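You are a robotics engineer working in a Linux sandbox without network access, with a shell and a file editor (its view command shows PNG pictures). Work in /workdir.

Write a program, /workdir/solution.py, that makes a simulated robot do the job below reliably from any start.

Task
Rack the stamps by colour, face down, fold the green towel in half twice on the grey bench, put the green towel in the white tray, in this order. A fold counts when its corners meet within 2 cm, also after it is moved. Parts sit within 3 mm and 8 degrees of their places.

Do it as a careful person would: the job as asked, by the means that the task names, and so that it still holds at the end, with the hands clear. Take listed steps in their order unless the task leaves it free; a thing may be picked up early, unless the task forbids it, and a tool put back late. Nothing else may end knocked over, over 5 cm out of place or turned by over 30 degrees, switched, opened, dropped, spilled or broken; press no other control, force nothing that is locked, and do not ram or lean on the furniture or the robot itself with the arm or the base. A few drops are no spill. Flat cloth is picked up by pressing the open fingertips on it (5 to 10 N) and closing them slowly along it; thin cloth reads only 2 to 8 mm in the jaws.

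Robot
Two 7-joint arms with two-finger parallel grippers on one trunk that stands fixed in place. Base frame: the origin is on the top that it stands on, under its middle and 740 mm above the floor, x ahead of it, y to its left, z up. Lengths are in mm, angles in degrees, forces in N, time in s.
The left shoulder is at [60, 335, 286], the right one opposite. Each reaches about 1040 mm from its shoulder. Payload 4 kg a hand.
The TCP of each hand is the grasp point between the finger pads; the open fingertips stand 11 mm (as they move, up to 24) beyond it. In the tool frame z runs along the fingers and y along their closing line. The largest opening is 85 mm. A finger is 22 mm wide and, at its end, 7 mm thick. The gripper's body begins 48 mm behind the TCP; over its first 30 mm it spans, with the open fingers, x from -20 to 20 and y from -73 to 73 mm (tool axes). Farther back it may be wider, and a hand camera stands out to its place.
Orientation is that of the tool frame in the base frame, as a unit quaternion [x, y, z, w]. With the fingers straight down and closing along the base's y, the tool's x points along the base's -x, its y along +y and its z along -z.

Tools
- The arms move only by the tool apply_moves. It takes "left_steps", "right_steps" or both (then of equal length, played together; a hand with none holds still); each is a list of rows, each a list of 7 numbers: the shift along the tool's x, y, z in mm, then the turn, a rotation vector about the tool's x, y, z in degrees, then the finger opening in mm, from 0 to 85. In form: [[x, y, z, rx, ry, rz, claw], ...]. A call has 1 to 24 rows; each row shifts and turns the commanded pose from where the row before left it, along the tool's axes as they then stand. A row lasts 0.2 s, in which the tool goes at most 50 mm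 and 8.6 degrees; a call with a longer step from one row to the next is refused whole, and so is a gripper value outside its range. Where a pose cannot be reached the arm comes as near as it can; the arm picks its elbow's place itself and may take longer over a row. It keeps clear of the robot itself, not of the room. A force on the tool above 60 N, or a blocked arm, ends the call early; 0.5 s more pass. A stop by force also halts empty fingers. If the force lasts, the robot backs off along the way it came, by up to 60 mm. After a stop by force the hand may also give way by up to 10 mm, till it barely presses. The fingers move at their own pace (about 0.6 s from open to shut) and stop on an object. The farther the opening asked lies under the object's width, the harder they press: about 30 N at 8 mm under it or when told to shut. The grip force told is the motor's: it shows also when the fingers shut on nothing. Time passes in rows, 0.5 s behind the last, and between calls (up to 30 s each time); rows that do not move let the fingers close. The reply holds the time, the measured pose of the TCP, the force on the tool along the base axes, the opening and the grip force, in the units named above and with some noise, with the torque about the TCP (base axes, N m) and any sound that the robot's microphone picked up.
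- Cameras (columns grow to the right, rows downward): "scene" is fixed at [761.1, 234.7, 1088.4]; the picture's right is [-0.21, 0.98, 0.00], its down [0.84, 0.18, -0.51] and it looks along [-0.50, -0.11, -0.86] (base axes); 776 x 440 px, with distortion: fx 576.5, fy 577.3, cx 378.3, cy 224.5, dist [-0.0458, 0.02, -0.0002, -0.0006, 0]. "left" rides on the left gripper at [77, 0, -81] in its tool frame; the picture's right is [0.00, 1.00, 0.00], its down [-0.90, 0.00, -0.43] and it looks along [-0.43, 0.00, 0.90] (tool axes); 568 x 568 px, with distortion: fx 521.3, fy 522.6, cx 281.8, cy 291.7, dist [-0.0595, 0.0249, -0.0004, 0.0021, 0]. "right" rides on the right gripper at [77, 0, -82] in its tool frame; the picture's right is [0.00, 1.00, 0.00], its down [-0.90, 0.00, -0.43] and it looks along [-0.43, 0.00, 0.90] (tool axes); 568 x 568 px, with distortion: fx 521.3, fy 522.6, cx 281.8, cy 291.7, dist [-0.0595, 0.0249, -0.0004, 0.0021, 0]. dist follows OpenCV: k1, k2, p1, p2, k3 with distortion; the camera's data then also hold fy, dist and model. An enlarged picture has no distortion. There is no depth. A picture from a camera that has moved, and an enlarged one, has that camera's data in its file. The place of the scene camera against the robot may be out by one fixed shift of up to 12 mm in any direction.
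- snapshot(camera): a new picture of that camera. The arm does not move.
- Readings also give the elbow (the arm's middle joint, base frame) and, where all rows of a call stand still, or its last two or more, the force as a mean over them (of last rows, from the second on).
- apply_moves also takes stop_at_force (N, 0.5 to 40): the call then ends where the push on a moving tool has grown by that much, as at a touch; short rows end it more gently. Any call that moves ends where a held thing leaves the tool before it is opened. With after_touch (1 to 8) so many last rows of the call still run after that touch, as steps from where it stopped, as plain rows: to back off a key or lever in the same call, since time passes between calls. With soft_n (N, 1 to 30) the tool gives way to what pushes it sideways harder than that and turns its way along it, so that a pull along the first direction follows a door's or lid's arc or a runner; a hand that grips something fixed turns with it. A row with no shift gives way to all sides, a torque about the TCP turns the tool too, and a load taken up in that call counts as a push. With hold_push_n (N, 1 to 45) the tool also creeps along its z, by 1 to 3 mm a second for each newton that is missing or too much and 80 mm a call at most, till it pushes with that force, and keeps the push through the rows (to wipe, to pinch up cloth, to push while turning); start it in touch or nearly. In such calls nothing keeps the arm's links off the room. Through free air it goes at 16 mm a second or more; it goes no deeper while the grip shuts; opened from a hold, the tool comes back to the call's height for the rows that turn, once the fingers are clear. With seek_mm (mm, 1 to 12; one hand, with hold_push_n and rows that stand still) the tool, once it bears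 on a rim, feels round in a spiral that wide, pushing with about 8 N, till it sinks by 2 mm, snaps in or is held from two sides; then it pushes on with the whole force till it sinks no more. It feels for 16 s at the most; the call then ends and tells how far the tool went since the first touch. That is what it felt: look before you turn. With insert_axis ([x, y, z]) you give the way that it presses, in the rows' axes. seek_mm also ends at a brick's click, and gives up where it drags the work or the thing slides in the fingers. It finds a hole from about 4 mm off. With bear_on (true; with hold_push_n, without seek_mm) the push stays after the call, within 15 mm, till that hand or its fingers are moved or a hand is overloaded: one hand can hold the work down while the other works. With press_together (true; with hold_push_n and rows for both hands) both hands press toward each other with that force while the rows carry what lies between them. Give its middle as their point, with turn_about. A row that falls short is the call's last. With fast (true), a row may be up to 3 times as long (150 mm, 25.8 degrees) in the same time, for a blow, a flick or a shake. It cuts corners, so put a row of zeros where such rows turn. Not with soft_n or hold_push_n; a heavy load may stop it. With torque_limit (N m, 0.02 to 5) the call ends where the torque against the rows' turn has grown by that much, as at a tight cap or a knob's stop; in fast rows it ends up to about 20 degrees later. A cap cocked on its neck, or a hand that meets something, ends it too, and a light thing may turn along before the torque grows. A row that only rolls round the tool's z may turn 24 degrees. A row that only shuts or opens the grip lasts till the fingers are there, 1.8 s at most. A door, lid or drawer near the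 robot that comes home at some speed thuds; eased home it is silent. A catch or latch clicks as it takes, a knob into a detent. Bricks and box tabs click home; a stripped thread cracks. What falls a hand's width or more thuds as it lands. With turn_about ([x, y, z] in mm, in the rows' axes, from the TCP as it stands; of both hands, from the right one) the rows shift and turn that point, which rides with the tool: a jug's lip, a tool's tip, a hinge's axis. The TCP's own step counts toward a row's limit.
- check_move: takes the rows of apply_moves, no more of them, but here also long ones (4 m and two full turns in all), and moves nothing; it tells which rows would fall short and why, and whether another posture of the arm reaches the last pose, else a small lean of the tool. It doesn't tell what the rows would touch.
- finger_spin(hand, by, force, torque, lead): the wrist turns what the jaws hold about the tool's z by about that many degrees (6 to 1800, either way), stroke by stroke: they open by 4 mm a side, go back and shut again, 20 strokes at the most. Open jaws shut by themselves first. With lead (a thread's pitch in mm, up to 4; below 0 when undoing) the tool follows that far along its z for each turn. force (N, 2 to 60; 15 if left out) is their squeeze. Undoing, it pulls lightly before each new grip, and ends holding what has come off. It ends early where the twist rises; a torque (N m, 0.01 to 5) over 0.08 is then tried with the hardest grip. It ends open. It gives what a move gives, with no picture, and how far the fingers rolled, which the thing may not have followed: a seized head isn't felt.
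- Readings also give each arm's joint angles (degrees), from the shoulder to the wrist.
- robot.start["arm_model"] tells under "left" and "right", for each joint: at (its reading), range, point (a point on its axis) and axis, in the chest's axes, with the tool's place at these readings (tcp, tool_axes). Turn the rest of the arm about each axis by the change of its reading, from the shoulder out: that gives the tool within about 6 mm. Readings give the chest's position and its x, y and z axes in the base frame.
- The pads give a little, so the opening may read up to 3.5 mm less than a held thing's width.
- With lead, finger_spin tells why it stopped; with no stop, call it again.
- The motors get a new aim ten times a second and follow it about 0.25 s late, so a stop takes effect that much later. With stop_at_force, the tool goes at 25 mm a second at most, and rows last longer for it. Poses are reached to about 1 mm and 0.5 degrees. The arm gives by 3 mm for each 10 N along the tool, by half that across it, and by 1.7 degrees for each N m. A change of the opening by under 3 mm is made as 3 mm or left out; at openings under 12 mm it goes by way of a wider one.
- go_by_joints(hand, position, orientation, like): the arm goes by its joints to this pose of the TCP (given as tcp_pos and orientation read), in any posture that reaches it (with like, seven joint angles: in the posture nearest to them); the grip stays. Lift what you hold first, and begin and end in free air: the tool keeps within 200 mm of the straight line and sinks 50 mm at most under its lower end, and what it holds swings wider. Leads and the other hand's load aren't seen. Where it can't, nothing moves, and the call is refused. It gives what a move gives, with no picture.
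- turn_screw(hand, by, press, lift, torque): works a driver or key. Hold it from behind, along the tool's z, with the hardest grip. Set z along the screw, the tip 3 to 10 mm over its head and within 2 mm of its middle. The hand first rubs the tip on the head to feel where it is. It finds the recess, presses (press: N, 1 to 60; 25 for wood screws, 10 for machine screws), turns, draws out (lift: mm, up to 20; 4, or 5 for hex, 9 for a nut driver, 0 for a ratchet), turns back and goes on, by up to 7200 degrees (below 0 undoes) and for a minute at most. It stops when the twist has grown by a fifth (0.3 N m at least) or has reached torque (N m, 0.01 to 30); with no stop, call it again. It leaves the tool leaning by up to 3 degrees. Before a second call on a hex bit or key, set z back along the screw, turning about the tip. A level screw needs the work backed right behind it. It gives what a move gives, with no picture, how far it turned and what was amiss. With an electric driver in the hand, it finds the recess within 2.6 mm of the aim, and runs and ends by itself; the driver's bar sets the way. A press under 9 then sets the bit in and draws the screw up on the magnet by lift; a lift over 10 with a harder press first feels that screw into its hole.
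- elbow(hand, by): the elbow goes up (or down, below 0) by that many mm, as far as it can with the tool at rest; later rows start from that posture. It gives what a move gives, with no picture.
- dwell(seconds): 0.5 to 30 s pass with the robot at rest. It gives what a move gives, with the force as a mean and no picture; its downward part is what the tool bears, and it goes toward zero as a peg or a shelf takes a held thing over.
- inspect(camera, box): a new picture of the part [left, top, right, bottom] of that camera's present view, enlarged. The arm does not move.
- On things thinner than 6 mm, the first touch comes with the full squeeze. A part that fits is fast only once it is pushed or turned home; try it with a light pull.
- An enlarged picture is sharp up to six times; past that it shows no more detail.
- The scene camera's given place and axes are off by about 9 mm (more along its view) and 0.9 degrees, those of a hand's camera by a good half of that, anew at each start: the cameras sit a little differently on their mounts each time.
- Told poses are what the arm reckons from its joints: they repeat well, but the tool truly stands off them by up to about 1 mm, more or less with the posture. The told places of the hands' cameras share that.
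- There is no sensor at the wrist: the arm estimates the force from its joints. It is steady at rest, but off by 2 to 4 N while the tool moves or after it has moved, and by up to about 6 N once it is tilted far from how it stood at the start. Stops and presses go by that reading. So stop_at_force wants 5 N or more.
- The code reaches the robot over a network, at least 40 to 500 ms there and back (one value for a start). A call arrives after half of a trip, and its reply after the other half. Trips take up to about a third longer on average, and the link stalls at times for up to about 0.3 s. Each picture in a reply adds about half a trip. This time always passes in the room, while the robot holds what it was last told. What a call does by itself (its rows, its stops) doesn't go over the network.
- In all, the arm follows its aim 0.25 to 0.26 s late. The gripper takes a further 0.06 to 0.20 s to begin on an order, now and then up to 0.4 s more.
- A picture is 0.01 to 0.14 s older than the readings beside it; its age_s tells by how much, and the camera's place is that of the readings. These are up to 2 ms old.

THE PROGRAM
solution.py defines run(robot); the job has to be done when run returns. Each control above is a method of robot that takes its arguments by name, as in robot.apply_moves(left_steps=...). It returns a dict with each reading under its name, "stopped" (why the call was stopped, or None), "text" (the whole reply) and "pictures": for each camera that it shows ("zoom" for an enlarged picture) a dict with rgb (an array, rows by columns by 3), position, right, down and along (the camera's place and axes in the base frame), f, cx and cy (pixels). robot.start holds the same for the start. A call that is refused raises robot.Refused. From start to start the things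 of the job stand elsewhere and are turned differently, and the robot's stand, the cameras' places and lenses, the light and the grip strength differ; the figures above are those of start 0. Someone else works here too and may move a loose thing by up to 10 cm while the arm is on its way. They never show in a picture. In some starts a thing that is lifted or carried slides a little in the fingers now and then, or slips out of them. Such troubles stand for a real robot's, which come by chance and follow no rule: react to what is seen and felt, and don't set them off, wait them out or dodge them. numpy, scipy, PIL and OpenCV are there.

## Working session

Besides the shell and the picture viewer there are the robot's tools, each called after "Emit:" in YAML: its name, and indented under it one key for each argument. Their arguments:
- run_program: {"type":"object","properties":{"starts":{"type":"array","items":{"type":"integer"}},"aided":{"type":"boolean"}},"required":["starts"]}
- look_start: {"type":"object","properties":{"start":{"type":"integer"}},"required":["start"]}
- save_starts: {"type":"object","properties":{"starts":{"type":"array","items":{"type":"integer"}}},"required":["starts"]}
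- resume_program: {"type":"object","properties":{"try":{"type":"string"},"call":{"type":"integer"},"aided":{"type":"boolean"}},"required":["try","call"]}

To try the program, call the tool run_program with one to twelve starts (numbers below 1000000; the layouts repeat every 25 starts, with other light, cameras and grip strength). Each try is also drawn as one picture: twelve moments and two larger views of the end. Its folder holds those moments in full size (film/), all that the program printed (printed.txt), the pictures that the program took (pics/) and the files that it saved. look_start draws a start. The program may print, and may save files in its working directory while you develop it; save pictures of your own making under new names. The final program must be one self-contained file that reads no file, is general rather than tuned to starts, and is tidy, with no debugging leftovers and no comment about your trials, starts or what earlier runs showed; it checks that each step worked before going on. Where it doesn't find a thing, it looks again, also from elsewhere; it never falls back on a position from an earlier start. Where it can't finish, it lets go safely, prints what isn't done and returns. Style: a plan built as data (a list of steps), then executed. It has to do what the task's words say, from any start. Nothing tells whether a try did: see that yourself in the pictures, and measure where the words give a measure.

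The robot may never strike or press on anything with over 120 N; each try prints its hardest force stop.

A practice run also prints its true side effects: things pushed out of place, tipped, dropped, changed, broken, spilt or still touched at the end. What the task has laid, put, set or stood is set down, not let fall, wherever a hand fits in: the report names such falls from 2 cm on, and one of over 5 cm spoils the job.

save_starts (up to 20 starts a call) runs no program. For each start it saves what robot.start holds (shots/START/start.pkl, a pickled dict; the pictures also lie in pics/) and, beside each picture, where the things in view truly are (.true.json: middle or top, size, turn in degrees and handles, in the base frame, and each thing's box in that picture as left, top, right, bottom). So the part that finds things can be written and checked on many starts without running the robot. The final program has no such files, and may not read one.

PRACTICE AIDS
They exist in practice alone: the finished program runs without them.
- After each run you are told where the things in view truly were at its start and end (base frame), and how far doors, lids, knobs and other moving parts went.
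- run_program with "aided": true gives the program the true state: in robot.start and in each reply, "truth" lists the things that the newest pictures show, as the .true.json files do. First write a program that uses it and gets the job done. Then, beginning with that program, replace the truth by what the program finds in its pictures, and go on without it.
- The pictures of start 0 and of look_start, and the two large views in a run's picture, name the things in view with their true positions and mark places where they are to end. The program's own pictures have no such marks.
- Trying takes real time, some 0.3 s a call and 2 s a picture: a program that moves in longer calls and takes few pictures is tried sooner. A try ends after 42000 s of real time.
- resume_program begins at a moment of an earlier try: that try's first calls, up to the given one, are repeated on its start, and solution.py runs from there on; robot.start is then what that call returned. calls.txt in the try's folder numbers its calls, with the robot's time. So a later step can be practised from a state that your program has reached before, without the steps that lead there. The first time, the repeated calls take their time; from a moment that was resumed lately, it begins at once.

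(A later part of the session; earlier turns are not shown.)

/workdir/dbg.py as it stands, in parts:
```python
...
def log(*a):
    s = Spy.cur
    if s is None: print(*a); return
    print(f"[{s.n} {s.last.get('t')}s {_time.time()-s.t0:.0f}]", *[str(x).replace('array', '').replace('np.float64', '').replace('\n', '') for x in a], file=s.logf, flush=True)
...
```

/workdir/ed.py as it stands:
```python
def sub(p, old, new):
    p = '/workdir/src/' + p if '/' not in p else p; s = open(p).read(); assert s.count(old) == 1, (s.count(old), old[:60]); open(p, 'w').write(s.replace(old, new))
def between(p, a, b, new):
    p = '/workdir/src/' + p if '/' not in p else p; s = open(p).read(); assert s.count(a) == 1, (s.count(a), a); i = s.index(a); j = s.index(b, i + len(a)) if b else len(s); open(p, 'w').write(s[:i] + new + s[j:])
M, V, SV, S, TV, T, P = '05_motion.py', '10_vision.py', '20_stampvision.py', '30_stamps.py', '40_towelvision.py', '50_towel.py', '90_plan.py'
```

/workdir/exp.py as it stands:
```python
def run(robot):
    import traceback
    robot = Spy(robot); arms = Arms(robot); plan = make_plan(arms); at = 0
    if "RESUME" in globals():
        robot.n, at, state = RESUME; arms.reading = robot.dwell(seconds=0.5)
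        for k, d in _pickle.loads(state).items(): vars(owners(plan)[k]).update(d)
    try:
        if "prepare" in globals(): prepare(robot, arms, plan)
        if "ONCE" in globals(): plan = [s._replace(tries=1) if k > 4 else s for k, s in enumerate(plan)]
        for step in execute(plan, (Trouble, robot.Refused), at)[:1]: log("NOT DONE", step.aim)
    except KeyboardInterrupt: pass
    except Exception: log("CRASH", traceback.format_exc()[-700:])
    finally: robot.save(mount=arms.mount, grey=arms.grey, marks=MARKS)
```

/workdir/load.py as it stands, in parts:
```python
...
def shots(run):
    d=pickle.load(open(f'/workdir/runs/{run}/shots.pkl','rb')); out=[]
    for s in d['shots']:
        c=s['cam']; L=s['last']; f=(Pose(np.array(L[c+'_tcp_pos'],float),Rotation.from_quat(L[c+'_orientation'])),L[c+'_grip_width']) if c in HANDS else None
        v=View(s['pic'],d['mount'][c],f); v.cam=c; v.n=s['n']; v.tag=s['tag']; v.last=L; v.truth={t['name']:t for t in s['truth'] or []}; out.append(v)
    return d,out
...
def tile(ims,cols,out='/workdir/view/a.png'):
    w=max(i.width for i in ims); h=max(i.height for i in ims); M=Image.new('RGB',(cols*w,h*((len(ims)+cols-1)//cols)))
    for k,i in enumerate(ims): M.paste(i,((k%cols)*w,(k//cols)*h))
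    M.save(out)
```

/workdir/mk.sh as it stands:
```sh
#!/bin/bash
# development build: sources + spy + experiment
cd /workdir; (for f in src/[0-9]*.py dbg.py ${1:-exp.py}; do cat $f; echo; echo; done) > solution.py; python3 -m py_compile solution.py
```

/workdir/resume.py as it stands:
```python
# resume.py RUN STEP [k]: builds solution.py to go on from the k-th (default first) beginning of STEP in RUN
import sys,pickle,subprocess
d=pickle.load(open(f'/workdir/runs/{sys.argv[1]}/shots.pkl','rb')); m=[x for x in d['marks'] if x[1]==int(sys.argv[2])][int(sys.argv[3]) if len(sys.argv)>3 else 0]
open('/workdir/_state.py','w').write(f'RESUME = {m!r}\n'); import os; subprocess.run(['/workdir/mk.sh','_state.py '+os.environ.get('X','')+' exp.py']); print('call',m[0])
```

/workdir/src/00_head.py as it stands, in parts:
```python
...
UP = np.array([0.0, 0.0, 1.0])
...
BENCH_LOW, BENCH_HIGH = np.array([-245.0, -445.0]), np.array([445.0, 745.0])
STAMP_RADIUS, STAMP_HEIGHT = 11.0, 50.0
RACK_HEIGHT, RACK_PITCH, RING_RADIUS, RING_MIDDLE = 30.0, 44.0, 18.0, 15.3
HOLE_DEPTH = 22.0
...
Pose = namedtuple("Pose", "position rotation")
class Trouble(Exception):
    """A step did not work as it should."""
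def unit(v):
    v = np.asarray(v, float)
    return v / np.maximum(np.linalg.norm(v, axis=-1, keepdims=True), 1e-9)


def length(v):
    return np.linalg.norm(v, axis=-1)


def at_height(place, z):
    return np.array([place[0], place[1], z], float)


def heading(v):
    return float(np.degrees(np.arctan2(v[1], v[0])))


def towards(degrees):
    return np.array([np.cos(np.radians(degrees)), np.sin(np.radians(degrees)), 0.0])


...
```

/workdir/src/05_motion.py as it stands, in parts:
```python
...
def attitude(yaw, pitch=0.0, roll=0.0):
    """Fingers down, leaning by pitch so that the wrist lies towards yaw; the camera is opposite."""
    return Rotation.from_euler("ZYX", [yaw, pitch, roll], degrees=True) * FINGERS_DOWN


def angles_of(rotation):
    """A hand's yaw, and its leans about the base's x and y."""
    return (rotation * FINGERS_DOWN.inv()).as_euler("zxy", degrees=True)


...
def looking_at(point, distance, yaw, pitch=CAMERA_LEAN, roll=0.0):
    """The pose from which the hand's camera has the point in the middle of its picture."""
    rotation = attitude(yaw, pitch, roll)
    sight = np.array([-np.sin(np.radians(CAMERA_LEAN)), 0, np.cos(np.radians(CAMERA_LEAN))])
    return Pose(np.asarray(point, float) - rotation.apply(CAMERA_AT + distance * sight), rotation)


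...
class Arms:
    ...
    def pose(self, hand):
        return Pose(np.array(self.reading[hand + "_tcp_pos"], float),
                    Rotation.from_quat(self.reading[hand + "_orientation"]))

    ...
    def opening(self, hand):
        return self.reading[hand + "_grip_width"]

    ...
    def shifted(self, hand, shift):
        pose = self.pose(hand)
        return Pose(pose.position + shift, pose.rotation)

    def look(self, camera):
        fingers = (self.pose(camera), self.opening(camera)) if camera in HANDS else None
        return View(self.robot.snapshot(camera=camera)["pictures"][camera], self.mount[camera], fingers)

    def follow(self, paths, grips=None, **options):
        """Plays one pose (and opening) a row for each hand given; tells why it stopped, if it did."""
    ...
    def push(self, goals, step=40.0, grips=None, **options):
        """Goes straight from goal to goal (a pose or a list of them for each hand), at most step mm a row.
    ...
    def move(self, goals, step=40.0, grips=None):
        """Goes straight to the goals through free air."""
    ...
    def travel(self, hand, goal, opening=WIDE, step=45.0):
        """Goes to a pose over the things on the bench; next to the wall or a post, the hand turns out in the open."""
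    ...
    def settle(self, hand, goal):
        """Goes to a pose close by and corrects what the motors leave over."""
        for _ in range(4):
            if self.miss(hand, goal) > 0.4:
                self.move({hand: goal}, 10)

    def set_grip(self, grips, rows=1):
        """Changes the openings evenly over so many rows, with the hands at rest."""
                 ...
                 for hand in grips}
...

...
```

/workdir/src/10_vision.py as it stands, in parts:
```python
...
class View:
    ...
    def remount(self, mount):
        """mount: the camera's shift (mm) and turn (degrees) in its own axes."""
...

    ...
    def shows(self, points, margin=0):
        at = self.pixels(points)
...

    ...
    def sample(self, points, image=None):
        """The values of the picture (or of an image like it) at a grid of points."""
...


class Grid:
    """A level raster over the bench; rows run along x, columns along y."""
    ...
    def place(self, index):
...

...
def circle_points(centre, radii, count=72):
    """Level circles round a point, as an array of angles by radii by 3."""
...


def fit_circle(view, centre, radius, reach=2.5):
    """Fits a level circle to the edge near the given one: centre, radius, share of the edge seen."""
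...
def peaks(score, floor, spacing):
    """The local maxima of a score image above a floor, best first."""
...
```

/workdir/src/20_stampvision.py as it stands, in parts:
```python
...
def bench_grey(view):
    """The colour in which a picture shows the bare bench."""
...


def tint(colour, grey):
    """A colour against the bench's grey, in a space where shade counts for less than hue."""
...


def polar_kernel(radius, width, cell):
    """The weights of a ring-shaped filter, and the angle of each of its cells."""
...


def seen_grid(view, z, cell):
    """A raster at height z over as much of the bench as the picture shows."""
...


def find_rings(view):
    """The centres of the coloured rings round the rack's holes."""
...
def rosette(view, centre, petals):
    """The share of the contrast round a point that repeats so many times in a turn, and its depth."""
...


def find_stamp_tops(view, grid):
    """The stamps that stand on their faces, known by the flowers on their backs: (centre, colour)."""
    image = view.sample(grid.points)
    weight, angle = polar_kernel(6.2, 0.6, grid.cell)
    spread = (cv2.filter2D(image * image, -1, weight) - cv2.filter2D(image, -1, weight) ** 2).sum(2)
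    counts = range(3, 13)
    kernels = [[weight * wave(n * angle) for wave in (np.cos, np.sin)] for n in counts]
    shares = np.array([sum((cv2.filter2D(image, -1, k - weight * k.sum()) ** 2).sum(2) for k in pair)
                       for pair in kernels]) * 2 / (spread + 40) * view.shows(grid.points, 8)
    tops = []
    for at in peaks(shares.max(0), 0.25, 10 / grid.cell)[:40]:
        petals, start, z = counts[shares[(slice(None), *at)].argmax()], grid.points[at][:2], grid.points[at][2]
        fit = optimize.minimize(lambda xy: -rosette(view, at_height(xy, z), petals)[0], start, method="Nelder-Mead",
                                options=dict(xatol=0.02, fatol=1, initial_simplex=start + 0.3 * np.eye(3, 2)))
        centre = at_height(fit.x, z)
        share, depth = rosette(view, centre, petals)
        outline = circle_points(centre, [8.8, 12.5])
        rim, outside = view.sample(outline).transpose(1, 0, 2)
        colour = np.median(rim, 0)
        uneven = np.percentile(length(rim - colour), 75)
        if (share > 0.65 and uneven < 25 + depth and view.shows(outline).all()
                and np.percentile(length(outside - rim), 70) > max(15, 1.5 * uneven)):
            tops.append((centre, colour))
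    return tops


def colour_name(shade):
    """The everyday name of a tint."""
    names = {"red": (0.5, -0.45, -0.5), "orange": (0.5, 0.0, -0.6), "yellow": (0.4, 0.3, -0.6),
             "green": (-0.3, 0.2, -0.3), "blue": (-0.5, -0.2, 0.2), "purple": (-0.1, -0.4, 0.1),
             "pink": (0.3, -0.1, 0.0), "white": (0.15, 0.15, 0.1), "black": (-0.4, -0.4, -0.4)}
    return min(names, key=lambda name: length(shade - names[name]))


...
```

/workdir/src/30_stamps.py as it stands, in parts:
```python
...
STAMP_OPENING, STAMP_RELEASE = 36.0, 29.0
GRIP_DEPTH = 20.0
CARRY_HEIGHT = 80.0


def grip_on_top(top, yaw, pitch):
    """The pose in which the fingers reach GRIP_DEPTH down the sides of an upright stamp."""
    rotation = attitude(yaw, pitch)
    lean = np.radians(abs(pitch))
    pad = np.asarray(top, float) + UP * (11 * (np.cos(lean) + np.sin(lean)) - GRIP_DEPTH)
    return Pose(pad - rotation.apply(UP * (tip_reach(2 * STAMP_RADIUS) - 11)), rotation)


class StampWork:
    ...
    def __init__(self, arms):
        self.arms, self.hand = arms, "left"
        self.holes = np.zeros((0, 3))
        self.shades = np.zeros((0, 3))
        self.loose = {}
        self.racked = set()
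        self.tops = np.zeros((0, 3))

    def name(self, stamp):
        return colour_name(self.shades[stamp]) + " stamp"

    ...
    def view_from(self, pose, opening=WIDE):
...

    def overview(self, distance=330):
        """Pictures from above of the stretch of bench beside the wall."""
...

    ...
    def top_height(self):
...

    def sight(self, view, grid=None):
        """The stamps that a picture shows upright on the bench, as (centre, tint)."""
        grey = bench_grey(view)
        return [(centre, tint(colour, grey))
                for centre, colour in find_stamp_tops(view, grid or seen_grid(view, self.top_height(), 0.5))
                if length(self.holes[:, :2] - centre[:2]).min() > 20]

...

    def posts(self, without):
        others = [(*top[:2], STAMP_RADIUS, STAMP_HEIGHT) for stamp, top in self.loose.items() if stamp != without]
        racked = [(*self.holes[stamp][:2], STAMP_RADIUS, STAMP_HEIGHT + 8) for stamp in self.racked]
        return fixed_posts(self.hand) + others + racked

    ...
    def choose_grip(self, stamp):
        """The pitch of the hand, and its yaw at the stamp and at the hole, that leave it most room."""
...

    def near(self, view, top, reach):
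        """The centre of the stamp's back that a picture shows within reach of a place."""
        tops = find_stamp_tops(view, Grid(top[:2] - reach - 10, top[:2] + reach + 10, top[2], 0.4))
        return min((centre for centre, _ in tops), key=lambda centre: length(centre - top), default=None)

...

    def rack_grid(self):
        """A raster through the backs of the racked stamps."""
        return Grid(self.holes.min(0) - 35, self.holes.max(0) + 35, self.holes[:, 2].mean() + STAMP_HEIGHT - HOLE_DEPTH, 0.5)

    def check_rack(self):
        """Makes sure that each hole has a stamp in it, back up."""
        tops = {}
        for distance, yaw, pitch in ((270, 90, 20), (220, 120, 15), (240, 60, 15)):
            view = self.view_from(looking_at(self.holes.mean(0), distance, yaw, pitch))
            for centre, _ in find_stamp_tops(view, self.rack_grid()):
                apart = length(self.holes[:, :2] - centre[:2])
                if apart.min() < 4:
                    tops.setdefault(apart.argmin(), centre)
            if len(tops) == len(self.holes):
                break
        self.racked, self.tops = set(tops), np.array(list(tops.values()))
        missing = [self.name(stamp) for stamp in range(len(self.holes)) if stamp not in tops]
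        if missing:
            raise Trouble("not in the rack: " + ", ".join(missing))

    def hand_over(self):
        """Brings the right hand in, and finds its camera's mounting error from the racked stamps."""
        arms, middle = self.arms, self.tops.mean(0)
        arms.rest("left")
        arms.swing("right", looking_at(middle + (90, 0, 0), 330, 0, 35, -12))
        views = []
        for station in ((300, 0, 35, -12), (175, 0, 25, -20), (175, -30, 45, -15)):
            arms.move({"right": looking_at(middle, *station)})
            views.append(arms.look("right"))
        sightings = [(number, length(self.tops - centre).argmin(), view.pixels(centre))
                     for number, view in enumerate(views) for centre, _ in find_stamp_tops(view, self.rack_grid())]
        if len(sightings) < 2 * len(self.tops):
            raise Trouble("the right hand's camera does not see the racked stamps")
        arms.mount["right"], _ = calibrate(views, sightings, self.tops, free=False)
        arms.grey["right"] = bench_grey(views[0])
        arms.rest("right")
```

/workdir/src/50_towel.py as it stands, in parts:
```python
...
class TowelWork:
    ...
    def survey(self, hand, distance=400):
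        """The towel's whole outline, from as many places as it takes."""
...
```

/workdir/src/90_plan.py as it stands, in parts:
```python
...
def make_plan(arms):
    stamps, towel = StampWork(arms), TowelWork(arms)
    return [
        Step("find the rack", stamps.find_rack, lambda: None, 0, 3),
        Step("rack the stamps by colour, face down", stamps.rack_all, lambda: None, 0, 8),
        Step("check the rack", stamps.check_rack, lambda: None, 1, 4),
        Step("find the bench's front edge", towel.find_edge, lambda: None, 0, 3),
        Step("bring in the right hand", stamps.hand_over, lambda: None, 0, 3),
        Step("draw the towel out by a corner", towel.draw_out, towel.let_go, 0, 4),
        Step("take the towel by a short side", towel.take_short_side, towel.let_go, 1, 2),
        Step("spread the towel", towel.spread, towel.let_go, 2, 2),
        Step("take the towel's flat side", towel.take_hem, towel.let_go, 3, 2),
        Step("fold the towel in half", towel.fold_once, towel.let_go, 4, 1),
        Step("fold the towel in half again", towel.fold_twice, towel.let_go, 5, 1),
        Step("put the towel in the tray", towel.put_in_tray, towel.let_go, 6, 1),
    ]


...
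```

```bash
cd /workdir && cut -c1-420 runs/027_start118/log.txt; python3 - <<'E'
exec(open('load.py').read())
d,vs=shots('027_start118')
ims=[Image.fromarray(v.rgb.astype('uint8')).crop((150,170,420,540)).resize((540,740),Image.BICUBIC) for v in vs]
tile(ims,3)
E
```

```text
[18 147.6s 2] None [ 142.6 -210.8   87. ]
[20 149.2s 5] None [ 142.4 -210.4   96.6]
[22 150.7s 7] None [ 142.2 -210.7  120.4]
```

View /workdir/view/a.png

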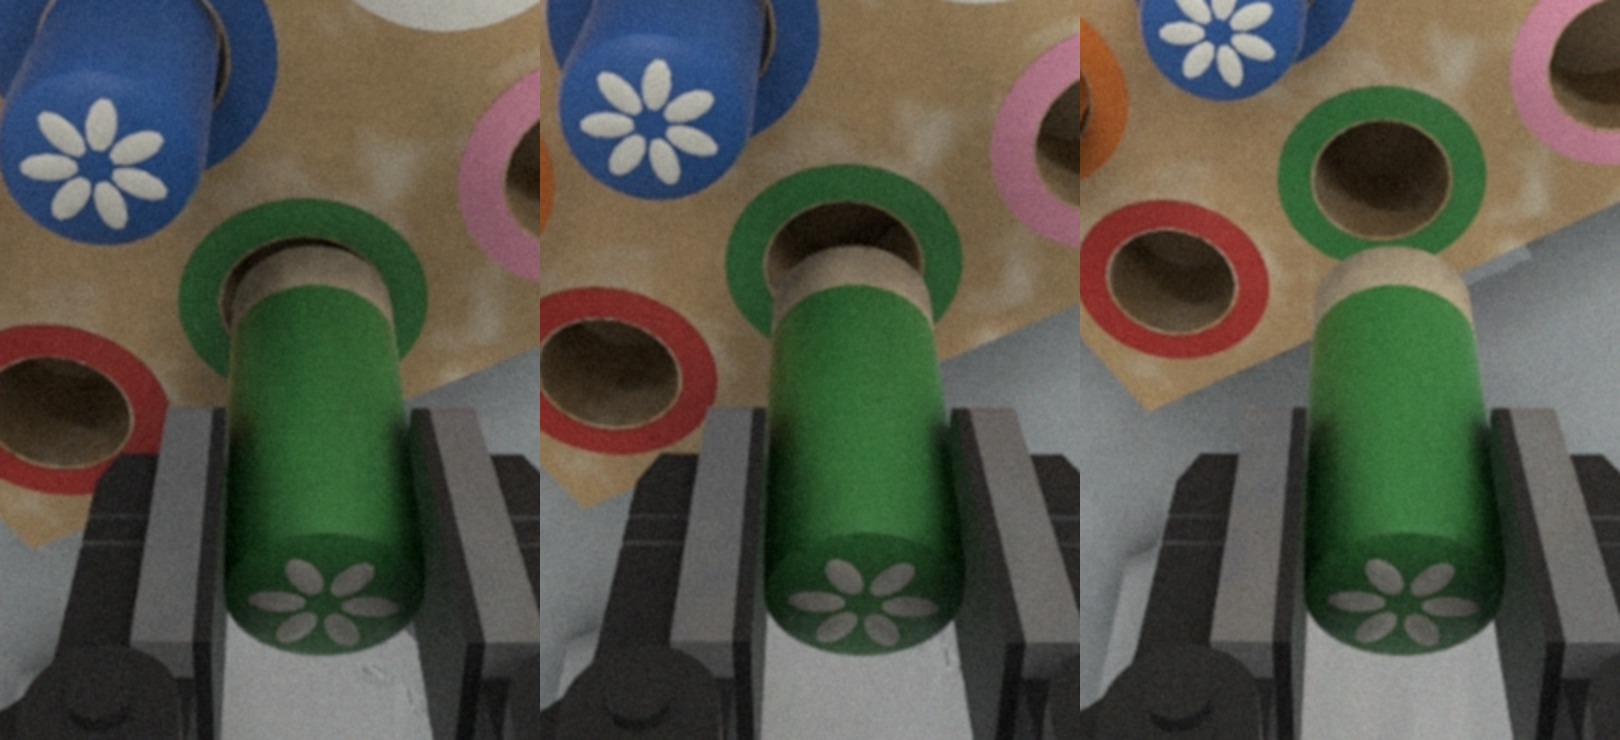

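```bash
cd /workdir && cat > t_fl.py <<'E'
exec(open('load.py').read())
from multiprocessing import Pool
import re
def work(run):
    d,vs=shots(run); out=[]
    if 'marks' in d: st=pickle.loads([m for m in d['marks'] if m[1]==1][0][2])['StampWork']; holes,shades=st['holes'],st['shades']
    else: return out
    for v in vs:
        if v.cam!='left' or v.tag!=1 or v.origin[2]<300: continue
        g=bench_grey(v)
        for c,col in find_stamp_tops(v,seen_grid(v,50,0.5)):
            if length(holes[:,:2]-c[:2]).min()<20: continue
            tr=[t for n,t in v.truth.items() if 'stamp' in n and length(np.array(t['middle'][:2])-c[:2])<4]
            rs=[(rosette(v,c,p),p) for p in range(3,13)]; (sh,dp),p=max(rs)
            ds=np.sort(length(shades-tint(col,g)))
            out.append((run,v.n,tr[0]['name'].split()[0] if tr else 'FALSE',p,sh,dp,ds[0],ds[1],colour_name(shades[length(shades-tint(col,g)).argmin()]),c[0],c[1]))
    return out
runs=[r.split('/')[-1] for r in sorted(glob.glob('runs/02[456]_*'))]
with Pool(6) as p: R=sum(p.map(work,runs),[])
for nm in sorted({r[2] for r in R}):
    A=[r for r in R if r[2]==nm]
    if nm=='FALSE':
        for r in A[:25]: print([round(float(x),2) if not isinstance(x,str) else x for x in r])
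    else:
        a=np.array([r[4:8] for r in A]); print(nm,len(A),sorted({r[3] for r in A}),'min',a.min(0),'max',a.max(0),'wrong',sum(r[8]!=nm for r in A))
E
nproc; time python3 t_fl.py
python3 - <<'E'
exec(open('/workdir/load.py').read())
d,vs=shots('027_start118'); v=vs[2]; pose=v.fingers[0]
top=pose.position+pose.rotation.apply([-2.25,0,5.03]); f=unit((v.origin-top)*(1,1,0))
z=np.arange(-56,-30,1.0); P=top+11*f+z[:,None]*UP
print(np.c_[z,v.sample(P[None])[0]].round().astype(int).tolist())
E
```

```text
2
[[-56, 79, 64, 44], [-55, 81, 64, 44], [-54, 83, 67, 46], [-53, 82, 64, 45], [-52, 100, 83, 58], [-51, 94, 100, 64], [-50, 70, 97, 59], [-49, 116, 118, 91], [-48, 144, 129, 108], [-47, 150, 134, 112], [-46, 149, 137, 111], [-45, 153, 140, 115], [-44, 153, 140, 115], [-43, 156, 144, 119], [-42, 160, 148, 123], [-41, 152, 149, 120], [-40, 80, 115, 69], [-39, 55, 112, 59], [-38, 61, 118, 61], [-37, 55, 110, 55], [-36, 55, 114, 56], [-35, 58, 117, 60], [-34, 61, 117, 60], [-33, 58, 115, 58], [-32, 56, 114, 59], [-31, 59, 117, 60]]multiprocessing.pool.RemoteTraceback: 
"""
Traceback (most recent call last):
  File "/workdir/t_fl.py", line 13, in work
    tr=[t for n,t in v.truth.items() if 'stamp' in n and length(np.array(t['middle'][:2])-c[:2])<4]
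                                                                         ~^^^^^^^^^^
KeyError: 'middle'
"""

The above exception was the direct cause of the following exception:

Traceback (most recent call last):
  File "/workdir/t_fl.py", line 19, in <module>
    with Pool(6) as p: R=sum(p.map(work,runs),[])
                             ~~~~~^^^^^^^^^^^
KeyError: 'middle'

real	0m29.887s
user	0m50.161s
sys	0m6.184s
```

```bash
cd /workdir && sed -i "s/if 'stamp' in n and/if 'clay stamp' in n and/; s/Pool(6)/Pool(2)/" t_fl.py && time python3 t_fl.py
```

```text
multiprocessing.pool.RemoteTraceback: 
"""
Traceback (most recent call last):
  File "/workdir/t_fl.py", line 13, in work
    tr=[t for n,t in v.truth.items() if 'clay stamp' in n and length(np.array(t['middle'][:2])-c[:2])<4]
                                                                              ~^^^^^^^^^^
KeyError: 'middle'
"""

The above exception was the direct cause of the following exception:

Traceback (most recent call last):
  File "/workdir/t_fl.py", line 19, in <module>
    with Pool(2) as p: R=sum(p.map(work,runs),[])
                             ~~~~~^^^^^^^^^^^
KeyError: 'middle'

real	0m15.440s
user	0m24.140s
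sys	0m1.848s
```

```bash
cd /workdir && sed -i "s/if 'clay stamp' in n and/if 'clay stamp' in n and 'middle' in t and/" t_fl.py && time python3 t_fl.py 2>&1 | tail -40
```

```text
['024_start115', 18.0, 'FALSE', 6.0, 0.99, 37.47, 0.18, 0.42, 'green', 243.53, -68.68]
['024_start115', 18.0, 'FALSE', 8.0, 0.97, 28.33, 0.11, 0.32, 'purple', 359.09, -151.5]
['024_start115', 18.0, 'FALSE', 7.0, 0.97, 36.82, 0.13, 0.47, 'blue', 218.38, -138.76]
['024_start115', 18.0, 'FALSE', 4.0, 0.95, 44.29, 0.18, 0.3, 'orange', 226.67, -229.81]
['024_start115', 18.0, 'FALSE', 3.0, 0.96, 44.39, 0.24, 0.42, 'red', 282.71, -8.31]
['024_start115', 18.0, 'FALSE', 10.0, 0.97, 21.99, 0.17, 0.23, 'white', 407.29, -175.43]
['024_start115', 18.0, 'FALSE', 11.0, 0.95, 24.98, 0.21, 0.47, 'purple', 324.99, -47.33]
['024_start115', 20.0, 'FALSE', 4.0, 0.98, 38.41, 0.19, 0.3, 'orange', 226.04, -229.78]
['024_start115', 20.0, 'FALSE', 6.0, 0.92, 35.55, 0.41, 0.5, 'white', 242.79, -68.79]
['024_start115', 20.0, 'FALSE', 7.0, 0.97, 35.46, 0.37, 0.47, 'blue', 217.7, -138.76]
['024_start115', 20.0, 'FALSE', 5.0, 0.94, 24.82, 0.07, 0.39, 'yellow', 268.27, -310.99]
['024_start115', 22.0, 'FALSE', 4.0, 0.98, 40.84, 0.22, 0.29, 'orange', 226.07, -230.06]
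['024_start115', 22.0, 'FALSE', 5.0, 0.97, 21.57, 0.08, 0.31, 'yellow', 268.32, -311.27]
['024_start115', 22.0, 'FALSE', 8.0, 0.97, 34.24, 0.2, 0.3, 'purple', 358.41, -151.77]
['024_start115', 24.0, 'FALSE', 4.0, 0.98, 40.88, 0.14, 0.31, 'orange', 225.77, -229.82]
['024_start115', 24.0, 'FALSE', 8.0, 0.98, 28.24, 0.14, 0.35, 'purple', 358.12, -151.43]
['024_start115', 24.0, 'FALSE', 6.0, 0.97, 44.68, 0.3, 0.46, 'green', 242.71, -68.76]
['024_start115', 24.0, 'FALSE', 7.0, 0.96, 38.04, 0.17, 0.44, 'blue', 217.52, -138.8]
['024_start115', 24.0, 'FALSE', 3.0, 0.96, 57.75, 0.35, 0.44, 'red', 281.82, -8.43]
['024_start115', 24.0, 'FALSE', 10.0, 0.98, 25.18, 0.07, 0.26, 'white', 406.2, -175.31]
['024_start115', 24.0, 'FALSE', 11.0, 0.98, 26.84, 0.3, 0.5, 'purple', 324.07, -47.46]
['024_start115', 24.0, 'FALSE', 9.0, 0.91, 10.24, 0.06, 0.28, 'pink', 408.77, -129.93]
['024_start115', 26.0, 'FALSE', 6.0, 0.97, 37.18, 0.07, 0.44, 'green', 243.58, -69.23]
['024_start115', 26.0, 'FALSE', 3.0, 0.94, 48.52, 0.15, 0.41, 'red', 282.83, -8.81]
['024_start115', 26.0, 'FALSE', 11.0, 0.95, 27.57, 0.35, 0.53, 'purple', 325.13, -47.84]
real	5m33.701s
user	9m59.247s
sys	0m13.558s
```

```bash
cd /workdir
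time python3 - <<'E'
exec(open('/workdir/load.py').read())
d,vs=shots('026_start118')
print([t for t in vs[8].truth.values()][:2])
st=pickle.loads([m for m in d['marks'] if m[1]==1][0][2])['StampWork']; holes=st['holes']
for v in vs:
    if 194<v.n<235 or 16<v.n<31:
        o=[]
        for c,col in find_stamp_tops(v,seen_grid(v,50,0.5)):
            (sh,dp),p=max((rosette(v,c,p),p) for p in range(3,13))
            if length(holes[:,:2]-c[:2]).min()>20: o.append((p,round(float(sh),2),round(dp)))
        print(v.n,o)
E
```

```text
[{'name': 'red clay stamp', 'centre': [265.0, -38.0, 25.0], 'size': [22.0, 22.0, 50.0], 'yaw': -86.0, 'tilt': 0, 'foot_top_z': [0.0, 50.0]}, {'name': 'orange clay stamp', 'centre': [240.0, -220.0, 25.0], 'size': [22.0, 22.0, 50.0], 'yaw': 74.0, 'tilt': 0, 'foot_top_z': [0.0, 50.0]}]
19 [(5, 0.96, 24), (6, 0.98, 38), (7, 0.97, 34), (4, 0.97, 37), (8, 0.97, 28), (3, 0.97, 46), (11, 0.97, 27)]
22 [(7, 0.98, 33), (8, 0.97, 28), (4, 0.98, 33), (10, 0.97, 21), (9, 0.87, 9)]
24 [(4, 0.97, 29), (8, 0.97, 27), (10, 0.97, 21), (9, 0.85, 8)]
26 [(5, 0.98, 22), (4, 0.97, 41), (8, 0.98, 27), (7, 0.97, 38), (3, 0.96, 47), (11, 0.97, 28)]
28 [(5, 0.96, 27), (8, 0.98, 32), (3, 0.96, 56)]
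30 [(6, 0.97, 40), (3, 0.95, 46), (3, 0.72, 5)]
195 [(3, 0.76, 15)]
197 []
199 []
201 []
203 []
205 []
207 []
209 []
211 []
213 []
215 []
217 []
219 [(3, 0.68, 6)]
221 []
223 [(3, 0.79, 16)]
225 []
227 []
229 []
232 []
234 [(3, 0.7, 6)]
real	1m41.469s
user	1m35.762s
sys	0m2.742s
```

```bash
cd /workdir && cp -r src src_old2 && python3 - <<'E'
exec(open('ed.py').read())
sub('00_head.py', 'STAMP_RADIUS, STAMP_HEIGHT = 11.0, 50.0', 'STAMP_RADIUS, STAMP_HEIGHT, DIE_HEIGHT = 11.0, 50.0, 9.0')
between(SV, 'def find_stamp_tops', 'def colour_name', '''def find_flowers(view, grid):
    """The flower prints in a level raster, as (centre, number of petals, depth of contrast)."""
    image = view.sample(grid.points)
    weight, angle = polar_kernel(6.2, 0.6, grid.cell)
    spread = (cv2.filter2D(image * image, -1, weight) - cv2.filter2D(image, -1, weight) ** 2).sum(2)
    counts = range(3, 13)
    kernels = [[weight * wave(n * angle) for wave in (np.cos, np.sin)] for n in counts]
    shares = np.array([sum((cv2.filter2D(image, -1, k - weight * k.sum()) ** 2).sum(2) for k in pair)
                       for pair in kernels]) * 2 / (spread + 40) * view.shows(grid.points, 8)
    for at in peaks(shares.max(0), 0.25, 10 / grid.cell)[:40]:
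        petals, start, z = counts[shares[(slice(None), *at)].argmax()], grid.points[at][:2], grid.points[at][2]
        fit = optimize.minimize(lambda xy: -rosette(view, at_height(xy, z), petals)[0], start, method="Nelder-Mead",
                                options=dict(xatol=0.02, fatol=1, initial_simplex=start + 0.3 * np.eye(3, 2)))
        share, depth = rosette(view, at_height(fit.x, z), petals)
        if share > 0.55 + 0.9 / petals:
            yield at_height(fit.x, z), petals, depth


def find_stamp_tops(view, grid):
    """The stamps that stand on their faces, known by the flowers on their backs: (centre, petals, colour)."""
    for centre, petals, depth in find_flowers(view, grid):
        outline = circle_points(centre, [8.8, 12.5])
        rim, outside = view.sample(outline).transpose(1, 0, 2)
        colour = np.median(rim, 0)
        uneven = np.percentile(length(rim - colour), 75)
        if (uneven < 25 + depth and view.shows(outline).all()
                and np.percentile(length(outside - rim), 70) > max(15, 1.5 * uneven)):
            yield centre, petals, colour


def find_die(view, centre, reach):
    """The centre of the line where a stamp's coloured body meets its die, within reach of a point."""
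    places = Grid(centre - reach, centre + reach, centre[2], 0.125).points.reshape(-1, 1, 3)
    spokes = np.array([towards(heading(view.origin - centre) + angle) for angle in np.linspace(-70, 70, 41)])
    die, edge, low, high = (view.sample(places + (STAMP_RADIUS + out) * spokes + up * UP)
                            for out, up in ((0.35, 0), (-0.35, 0), (-0.5, 3), (-0.5, 15)))
    return places[(np.sqrt(length(die - edge)) - np.sqrt(length(low - high) + 20)).mean(1).argmax(), 0]


''')
between(S, 'GRIP_DEPTH = 20.0', 'def grip_on_top', '''GRIP_DEPTH = 20.0
CARRY_HEIGHT = 80.0

# A stamp in the hand: where it came from, and its face's centre and its axis in the tool frame.
Hold = namedtuple("Hold", "origin face axis")


''')
between(S, '        self.loose = {}\n        self.racked', '    def name(', '''        self.tints = {}
        self.petals = {}
        self.loose = {}
        self.racked = set()
        self.hold = None
        self.tops = np.zeros((0, 3))

''')
between(S, '    def sight(', '    def posts(', '''    def survey(self):
        """Finds the stamps. Each has a flower of its own, and is paired with a hole by its colour."""
        places = {}
        for distance in (330, 270):
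            for view in self.overview(distance):
                grey = bench_grey(view)
                for centre, petals, colour in find_stamp_tops(view, seen_grid(view, self.top_height(), 0.5)):
                    self.tints.setdefault(petals, []).append(tint(colour, grey))
                    places.setdefault(petals, []).append(centre)
            if len(places) >= len(self.holes):
                break
        if not places:
            raise Trouble("no stamp is to be seen")
        flowers = list(self.tints)
        unlike = length(np.array([np.median(self.tints[petals], 0) for petals in flowers])[:, None] - self.shades)
        self.petals = {stamp: flowers[flower] for flower, stamp in zip(*optimize.linear_sum_assignment(unlike ** 2))}
        tops = {stamp: np.median(places[petals], 0) for stamp, petals in self.petals.items() if petals in places}
        self.racked = {stamp for stamp, top in tops.items() if length((self.holes[stamp] - top)[:2]) < 12}
        self.loose = {stamp: top for stamp, top in tops.items() if length((self.holes - top)[:, :2]).min() > 25}
        log("survey", {self.name(k)[:-6]: (v, len(places.get(v, ()))) for k, v in self.petals.items()}, len(self.loose), len(self.racked))

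''')
between(S, '    def near(', '    def rack_grid(', '''    def find_back(self, stamp, view, top, reach):
        """The centre of a stamp's back, if a picture shows it within reach of a place."""
        flowers = find_flowers(view, Grid(top - reach - 10, top + reach + 10, top[2], 0.4))
        return next((centre for centre, petals, _ in flowers
                     if petals == self.petals[stamp] and length(centre - top) < reach), None)

    def check_grip(self):
        if abs(self.arms.opening(self.hand) - 2 * STAMP_RADIUS) > 4:
            self.hold = None
            raise Trouble("the stamp is not in the fingers")

    def grasp(self, pose, face, axis):
        """Comes down to a pose, grips the stamp that has this face and axis, and lifts it."""
        arms, hand = self.arms, self.hand
        arms.move({hand: Pose(pose.position + (GRIP_DEPTH + 6) * UP, pose.rotation)}, 20, {hand: STAMP_OPENING})
        if arms.push({hand: pose}, 5, stop_at_force=8):
            raise Trouble("the fingers met something beside the stamp")
        arms.set_grip({hand: 0}, 3)
        position, rotation = arms.pose(hand)
        self.hold = Hold(at_height(face, 0), rotation.inv().apply(face - position) * (1, 0, 1), rotation.inv().apply(axis))
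        self.check_grip()
        log("gripped", arms.opening(hand), rotation.inv().apply(face - position), angles_of(rotation))
        arms.move({hand: arms.shifted(hand, CARRY_HEIGHT * UP)}, 20)
        self.check_grip()

    def standing(self, place, rotation):
        """The pose, turned least from a rotation, in which the held stamp stands upright on a place."""
        axis = rotation.apply(self.hold.axis)
        upright = Rotation.from_rotvec(unit(np.cross(axis, UP)) * np.arccos(min(axis[2], 1))) * rotation
        return Pose(place - upright.apply(self.hold.face), upright)

    def take_aim(self, stamp):
        """Finds in one picture how the stamp sits in the fingers, and where its hole is."""
        view, (position, rotation) = self.arms.look(self.hand), self.arms.pose(self.hand)
        face, axis = position + rotation.apply(self.hold.face), rotation.apply(self.hold.axis)
        back = self.find_back(stamp, view, face + STAMP_HEIGHT * axis, 10)
        die = find_die(view, face + DIE_HEIGHT * axis, 7)
        hole, _, share = fit_circle(view, self.holes[stamp], RING_RADIUS)
        log("aim", back is not None and (back - face - STAMP_HEIGHT * axis)[:2], (die - face - DIE_HEIGHT * axis)[:2], (hole - self.holes[stamp])[:2], round(share, 2))
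        if back is not None:
            axis = unit(back - die)
        self.hold = self.hold._replace(face=rotation.inv().apply(die - DIE_HEIGHT * axis - position),
                                       axis=rotation.inv().apply(axis))
        return hole if share > 0.5 else self.holes[stamp]

    def insert(self, stamp, rotation):
        """Lowers the held stamp to the bottom of its hole. If it meets the rim, it aims anew and then feels round."""
        arms, hand, hole = self.arms, self.hand, self.holes[stamp]

        def over_hole(height):
            return self.standing(hole + height * UP, rotation)

        def depth():
            return over_hole(0).position[2] - arms.pose(hand).position[2]

        for feel in (False, False, True, True):
            arms.move({hand: over_hole(35)}, 15)
            self.check_grip()
            hole = self.take_aim(stamp)
            arms.move({hand: over_hole(20)}, 15)
            if not arms.push({hand: over_hole(3)}, 4, stop_at_force=7):
                arms.settle(hand, over_hole(3))
                arms.push({hand: over_hole(-RACK_HEIGHT)}, 2.5, stop_at_force=7)
            log("down", arms.pose(hand).position - over_hole(0).position)
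            if depth() < -1:
                self.hold = self.hold._replace(face=self.hold.face + depth() * self.hold.axis)
            elif feel and depth() < HOLE_DEPTH / 2:
                arms.follow({hand: [arms.pose(hand)] * 2}, hold_push_n=10, seek_mm=3,
                            insert_axis=arms.pose(hand).rotation.inv().apply(-UP).tolist())
                log("seek", arms.pose(hand).position - over_hole(0).position)
            if depth() >= HOLE_DEPTH / 2:
                return
        raise Trouble(f"the {self.name(stamp)} does not go into its hole")

    def rack(self, stamp):
        arms, hand = self.arms, self.hand
        log("==", self.name(stamp))
        pitch, yaw, put_yaw = self.choose_grip(stamp)
        view = self.view_from(grip_on_top(self.loose[stamp] + CARRY_HEIGHT * UP, yaw, pitch), STAMP_OPENING + 14)
        top = self.find_back(stamp, view, self.loose[stamp], 5)
        if top is None:
            raise Trouble(f"the {self.name(stamp)} is no longer where it was")
        self.grasp(grip_on_top(top, yaw, pitch), top - STAMP_HEIGHT * UP, UP)
        arms.travel(hand, self.standing(at_height(self.holes[stamp], CARRY_HEIGHT), attitude(put_yaw, pitch)), 0, 25)
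        self.insert(stamp, attitude(put_yaw, pitch))
        self.release()
        del self.loose[stamp]
        self.racked.add(stamp)

    def rise(self):
        """Takes the hand straight up, to where it carries a stamp over the others."""
        height = CARRY_HEIGHT + STAMP_HEIGHT - self.arms.pose(self.hand).position[2]
        if height > 5:
            self.arms.move({self.hand: self.arms.shifted(self.hand, height * UP)}, 20)

    def release(self):
        self.arms.set_grip({self.hand: max(STAMP_RELEASE, self.arms.grip[self.hand])})
        self.hold = None
        self.rise()

    def stand_down(self, place, rotation):
        """Stands the held stamp on the bench."""
        arms, hand = self.arms, self.hand
        arms.travel(hand, self.standing(place + CARRY_HEIGHT * UP, rotation), 0, 25)
        arms.push({hand: self.standing(place - 10 * UP, rotation)}, 4, stop_at_force=7)
        if arms.pose(hand).position[2] > self.standing(place + 20 * UP, rotation).position[2]:
            raise Trouble("something is in the way of the stamp")
        self.release()

    def let_go(self):
        """Stands a stamp that is still in the hand back where it came from, and raises the hand."""
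        if self.hold and self.arms.opening(self.hand) > STAMP_RADIUS:
            self.rise()
            self.stand_down(self.hold.origin, self.arms.pose(self.hand).rotation)
        else:
            self.release()

    def rack_all(self):
        self.survey()
        for stamp in sorted(self.loose, key=lambda stamp: length(self.loose[stamp] - self.holes.mean(0))):
            self.rack(stamp)

''')
between(S, '    def check_rack(', '    def hand_over(', '''    def check_rack(self):
        """Makes sure that each hole has its own stamp in it, back up."""
        tops = {}
        for distance, yaw, pitch in ((270, 90, 20), (220, 120, 15), (240, 60, 15)):
            view = self.view_from(looking_at(self.holes.mean(0), distance, yaw, pitch))
            for centre, petals, _ in find_flowers(view, self.rack_grid()):
                apart = length(self.holes[:, :2] - centre[:2])
                if apart.min() < 4 and self.petals.get(apart.argmin()) == petals:
                    tops.setdefault(apart.argmin(), centre)
            if len(tops) == len(self.holes):
                break
        self.tops = np.array(list(tops.values()))
        missing = [self.name(stamp) for stamp in range(len(self.holes)) if stamp not in tops]
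        if missing:
            raise Trouble("not in the rack: " + ", ".join(missing))

''')
sub(S, "for centre, _ in find_stamp_tops(view, self.rack_grid())]", "for centre, *_ in find_flowers(view, self.rack_grid())]")
sub(P, 'stamps.rack_all, lambda: None', 'stamps.rack_all, stamps.let_go')
E
python3 - <<'E'
exec(open('/workdir/load.py').read())
d,vs=shots('027_start118')
for v in vs:
    pose=v.fingers[0]; top=pose.position+pose.rotation.apply([-2.25,0,5.03])
    t=time.time(); fl=list(find_flowers(v,Grid(top-20,top+20,top[2],0.4))); die=find_die(v,top-41*UP,7)
    print([(c-top,p) for c,p,_ in fl], die-top, fit_circle(v,[139.7,-213.5,29.9],18), top, round(time.time()-t,1))
# calibration of 117
d,vs=shots('025_start117'); vs=[v for v in vs if v.tag==0]
for v in vs:
    v.remount(np.zeros(6)); r=find_rings(v); print(v.n,len(r),r.mean(0) if len(r) else 0,v.origin)
E
```

```text
[(array([-0.15,  0.81,  0.  ]), 6)] [ -0.12   0.62 -41.  ] (array([ 139.41, -213.17,   29.9 ]), np.float64(18.12598481886319), np.float64(0.9027777777777778)) [ 141.08 -213.41   82.39] 0.7
[(array([-0.15,  1.27,  0.  ]), 6)] [ -0.12   0.75 -41.  ] (array([ 139.29, -212.96,   29.9 ]), np.float64(18.103026465963865), np.float64(0.8472222222222222)) [ 140.88 -213.01   91.99] 0.6
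[(array([-0.88, -0.76,  0.  ]), 6)] [ -0.5   -0.12 -41.  ] (array([ 139.66, -213.15,   29.9 ]), np.float64(18.08271331773607), np.float64(0.9027777777777778)) [ 140.68 -213.31  115.79] 0.6
4 9 [ 141.69 -169.63   30.  ] [219.8 -99.  377.9]
6 9 [ 141.48 -172.07   30.  ] [ 141.6 -200.4  356.5]
8 9 [ 140.99 -172.2    30.  ] [ 141.7 -195.9  296.3]
10 0 0 [  91.3 -200.3  234.2]
12 1 [ 100.55 -171.96   30.  ] [ 141.3 -262.2  223.2]
14 3 [ 155.86 -183.36   30.  ] [ 189.6 -200.6  234.3]
17 0 0 [ 222.7 -102.9  213.8]
21 9 [ 141.81 -169.69   30.  ] [219.6 -98.4 377.7]
23 9 [ 141.61 -172.     30.  ] [ 141.  -201.3  356.6]
25 9 [ 141.39 -172.32   30.  ] [ 141.8 -196.6  295.7]
27 0 0 [  92.  -200.4  235.1]
29 1 [ 100.63 -172.06   30.  ] [ 141.6 -263.1  222. ]
31 0 0 [ 190.2 -200.3  235. ]
34 0 0 [ 223.5 -103.1  213.5]
```

```bash
cd /workdir && python3 - <<'E'
exec(open('/workdir/load.py').read())
for run in ('027_start118','026_start118'):
  d,vs=shots(run)
  for v in [v for v in vs if v.cam=='left'][:22]:
    pose=v.fingers[0]; p=v.picture; A=np.array([p[k] for k in ('right','down','along')]).T
    print(v.n,pose.rotation.inv().apply(np.array(p['position'])-pose.position), (pose.rotation.inv()*Rotation.from_matrix(A)).as_euler('zyx',degrees=True), p.get('age_s'))
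print({k:x for k,x in p.items() if k!='rgb'}, v.last['left_orientation'])
E
cat runs/027_start118/calls.txt | tail -7 | cut -c1-200
```

```text
18 [ 77.43  -0.19 -81.72] [ 89.84 -25.38  -0.1 ] 0.046
20 [ 77.33  -0.31 -81.2 ] [ 89.87 -25.4   -0.09] 0.021
22 [ 77.28  -0.11 -83.01] [ 89.86 -25.38  -0.08] 0.036
4 [ 76.2    0.47 -81.76] [ 89.81 -25.44  -0.08] 0.025
6 [ 76.15   0.   -81.84] [ 90.14 -25.56   0.06] 0.022
8 [ 76.54  -0.2  -81.79] [ 89.9  -25.51  -0.07] 0.019
10 [ 76.63   0.89 -81.33] [ 89.95 -25.56  -0.12] 0.031
12 [ 76.36  -0.38 -81.07] [ 89.83 -25.58  -0.24] 0.042
14 [ 76.6   -0.53 -81.45] [ 90.05 -25.51   0.17] 0.041
16 [ 77.34  -0.15 -81.38] [ 90.02 -25.39  -0.01] 0.041
19 [ 76.85  -0.5  -81.45] [ 89.93 -25.44   0.09] 0.046
22 [ 76.39  -0.79 -82.17] [ 89.78 -25.38  -0.01] 0.033
24 [ 76.13  -0.69 -82.05] [ 89.93 -25.37   0.19] 0.034
26 [ 76.45  -0.54 -81.15] [ 89.69 -25.66  -0.15] 0.027
28 [ 75.96   0.29 -81.63] [ 89.75 -25.46  -0.01] 0.041
30 [ 76.21   0.61 -81.86] [ 89.69 -25.46  -0.1 ] 0.02
33 [ 76.15  -1.02 -80.84] [ 89.9  -25.54  -0.04] 0.019
47 [ 76.24  -0.46 -81.56] [ 89.92 -25.39  -0.03] 0.02
60 [ 76.9   -0.37 -81.88] [ 89.67 -25.44   0.07] 0.023
77 [ 76.6   -0.5  -81.42] [ 89.73 -25.59  -0.07] 0.034
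89 [ 76.84  -0.44 -81.  ] [ 89.98 -25.52   0.17] 0.044
106 [ 77.52  -0.86 -80.93] [ 89.9  -25.56  -0.14] 0.045
122 [ 76.5   -0.58 -80.94] [ 89.89 -25.53   0.  ] 0.025
138 [ 75.96  -0.34 -81.53] [ 89.83 -25.55   0.1 ] 0.025
154 [ 76.32  -0.38 -81.42] [ 89.85 -25.46   0.13] 0.049
{'position': array([ 425.5, -129.8,  216.3]), 'right': array([-0.7 , -0.71, -0.  ]), 'down': array([-0.64,  0.64,  0.43]), 'along': array([-0.3,  0.3, -0.9]), 'f': 521.3, 'cx': 281.8, 'cy': 291.7, 'fy': 522.6, 'dist': array([-0.06,  0.02, -0.  ,  0.  ,  0.  ]), 'model': 'radial', 'age_s': 0.049} [0.924, -0.382, 0.002, 0.0]
71 146.3 s apply_moves
72 147.6 s dwell
73 147.9 s snapshot
74 149.2 s apply_moves
75 149.5 s snapshot
76 150.7 s apply_moves
77 151.0 s snapshot
```

```bash
cd /workdir && cat > x1.py <<'E'
def prepare(robot, arms, plan):
    arms.grip["left"] = 0; p0 = arms.pose("left")
    def show(tag, goal):
        o = [arms.pose("left").position - goal.position]
        for _ in range(3):
            arms.reading = robot.dwell(seconds=0.5); o.append(arms.pose("left").position - goal.position)
        log(tag, *[x.round(1) for x in o])
    for d, st in (((0, 0, 35), 15), ((0, 0, 20), 15), ((0, 0, 3), 4), ((0, 0, 3), 4), ((0, 0, 3), 4), ((0.6, 0, 3), 4), ((0.6, 0, 3), 4), ((0, 0, 35), 15), ((60, 0, 60), 25), ((0, 0, 35), 25), ((0, 0, 35), 25)):
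        goal = Pose(p0.position + d, p0.rotation); arms.move({"left": goal}, st); show(d, goal)
    r = robot.snapshot(camera="left"); log(list(r))
    raise KeyboardInterrupt
E
X=x1.py python3 resume.py 026_start118 1
```

```text
call 16
```

Emit:
resume_program:
  try: "026_start118"
  call: 71
  aided: true

```text
start 118: the program ran to its end; ended at 205 s after 46 calls; force stops 0; side effects: st green is still touched; picture: runs/028_start118/film.png
truly, at the start (base frame, mm): red clay stamp middle [265.0, -38.0, 25.0], turned -86.0 degrees; orange clay stamp middle [240.0, -220.0, 25.0], turned 74.0 degrees; yellow clay stamp middle [371.0, -77.0, 25.0], turned -107.0 degrees; green clay stamp middle [179.0, -42.0, 25.0], turned -139.0 degrees; blue clay stamp middle [220.0, -168.0, 25.0], turned -106.0 degrees; purple clay stamp middle [335.0, -133.0, 25.0], turned 101.0 degrees; pink clay stamp middle [292.0, -298.0, 25.0], turned 121.0 degrees; white clay stamp middle [196.0, -345.0, 25.0], turned -14.0 degrees; black clay stamp middle [274.0, -137.0, 25.0], turned -11.0 degrees; green towel middle [160.0, 160.0, 19.0], its own corners [[250.0, 249.0, 1.0], [161.0, 201.0, 1.0], [11.0, 178.0, 1.0], [166.0, 1.0, 1.0]], 30% lying open; towel tray top [250.0, 510.0, 4.0], turned 90.0 degrees
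truly, at the end (base frame, mm): red clay stamp middle [265.0, -38.0, 25.0], turned -86.0 degrees; orange clay stamp middle [96.0, -169.0, 33.0], turned 89.0 degrees; yellow clay stamp middle [371.0, -77.0, 25.0], turned -107.0 degrees; green clay stamp middle [142.0, -213.0, 93.0], turned -35.0 degrees; blue clay stamp middle [140.0, -169.0, 33.0], turned -106.0 degrees; purple clay stamp middle [335.0, -133.0, 25.0], turned 101.0 degrees; pink clay stamp middle [292.0, -298.0, 25.0], turned 121.0 degrees; white clay stamp middle [196.0, -345.0, 25.0], turned -14.0 degrees; black clay stamp middle [274.0, -137.0, 25.0], turned -11.0 degrees; green towel middle [160.0, 160.0, 19.0], its own corners [[250.0, 249.0, 1.0], [161.0, 201.0, 1.0], [11.0, 178.0, 1.0], [166.0, 1.0, 1.0]], 30% lying open; towel tray top [250.0, 510.0, 4.0], turned 90.0 degrees
```

```bash
cd /workdir && cut -c1-300 runs/028_start118/log.txt
```

```text
[21 153.0s 7] (0, 0, 35) [-0.9 -0.2  0.4] [-0.5  0.1  0.2] [-0.5  0.1  0.2] [-0.5  0.1  0.2]
[25 158.1s 12] (0, 0, 20) [ 0.5 -0.1 -1. ] [ 0.4 -0.1 -0.5] [ 0.4 -0.1 -0.6] [ 0.4 -0.1 -0.5]
[29 163.7s 18] (0, 0, 3) [-0.3 -0.2 -0.4] [-0.3 -0.2  0.4] [-0.3 -0.2  0.3] [-0.3 -0.2  0.4]
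[33 168.7s 23] (0, 0, 3) [-0.2 -0.2  0.4] [-0.3 -0.2  0.3] [-0.3 -0.2  0.3] [-0.3 -0.2  0.3]
[37 173.6s 28] (0, 0, 3) [-0.1  0.6 -0.2] [ 0.   0.3 -0.9] [ 0.   0.3 -0.9] [ 0.   0.3 -0.9]
[41 178.5s 33] (0.6, 0, 3) [-0.2  0.2  0.2] [0.3 0.  0.4] [0.3 0.  0.4] [0.3 0.  0.4]
[45 183.5s 38] (0.6, 0, 3) [0.3 0.1 0.4] [-0.3  0.3  0.1] [-0.3  0.3  0.2] [-0.3  0.3  0.2]
[49 188.8s 44] (0, 0, 35) [-0.2  0.4 -0.3] [-0.2  0.2 -0.4] [-0.2  0.2 -0.4] [-0.2  0.2 -0.4]
[53 194.1s 50] (60, 0, 60) [ 0.  -1.3 -0.2] [ 0.1 -1.3 -0.1] [ 0.1 -1.3 -0.2] [ 0.1 -1.3 -0.2]
[57 199.4s 55] (0, 0, 35) [0.2 0.3 0.1] [0.3 0.1 0.2] [0.3 0.1 0.2] [0.3 0.1 0.3]
[61 204.4s 61] (0, 0, 35) [0.3 0.1 0.3] [0.3 0.1 0.2] [0.3 0.1 0.2] [0.3 0.1 0.2]
[62 204.4s 62] ['stopped', 'text', 'taken', 'truth', 'pictures']
```

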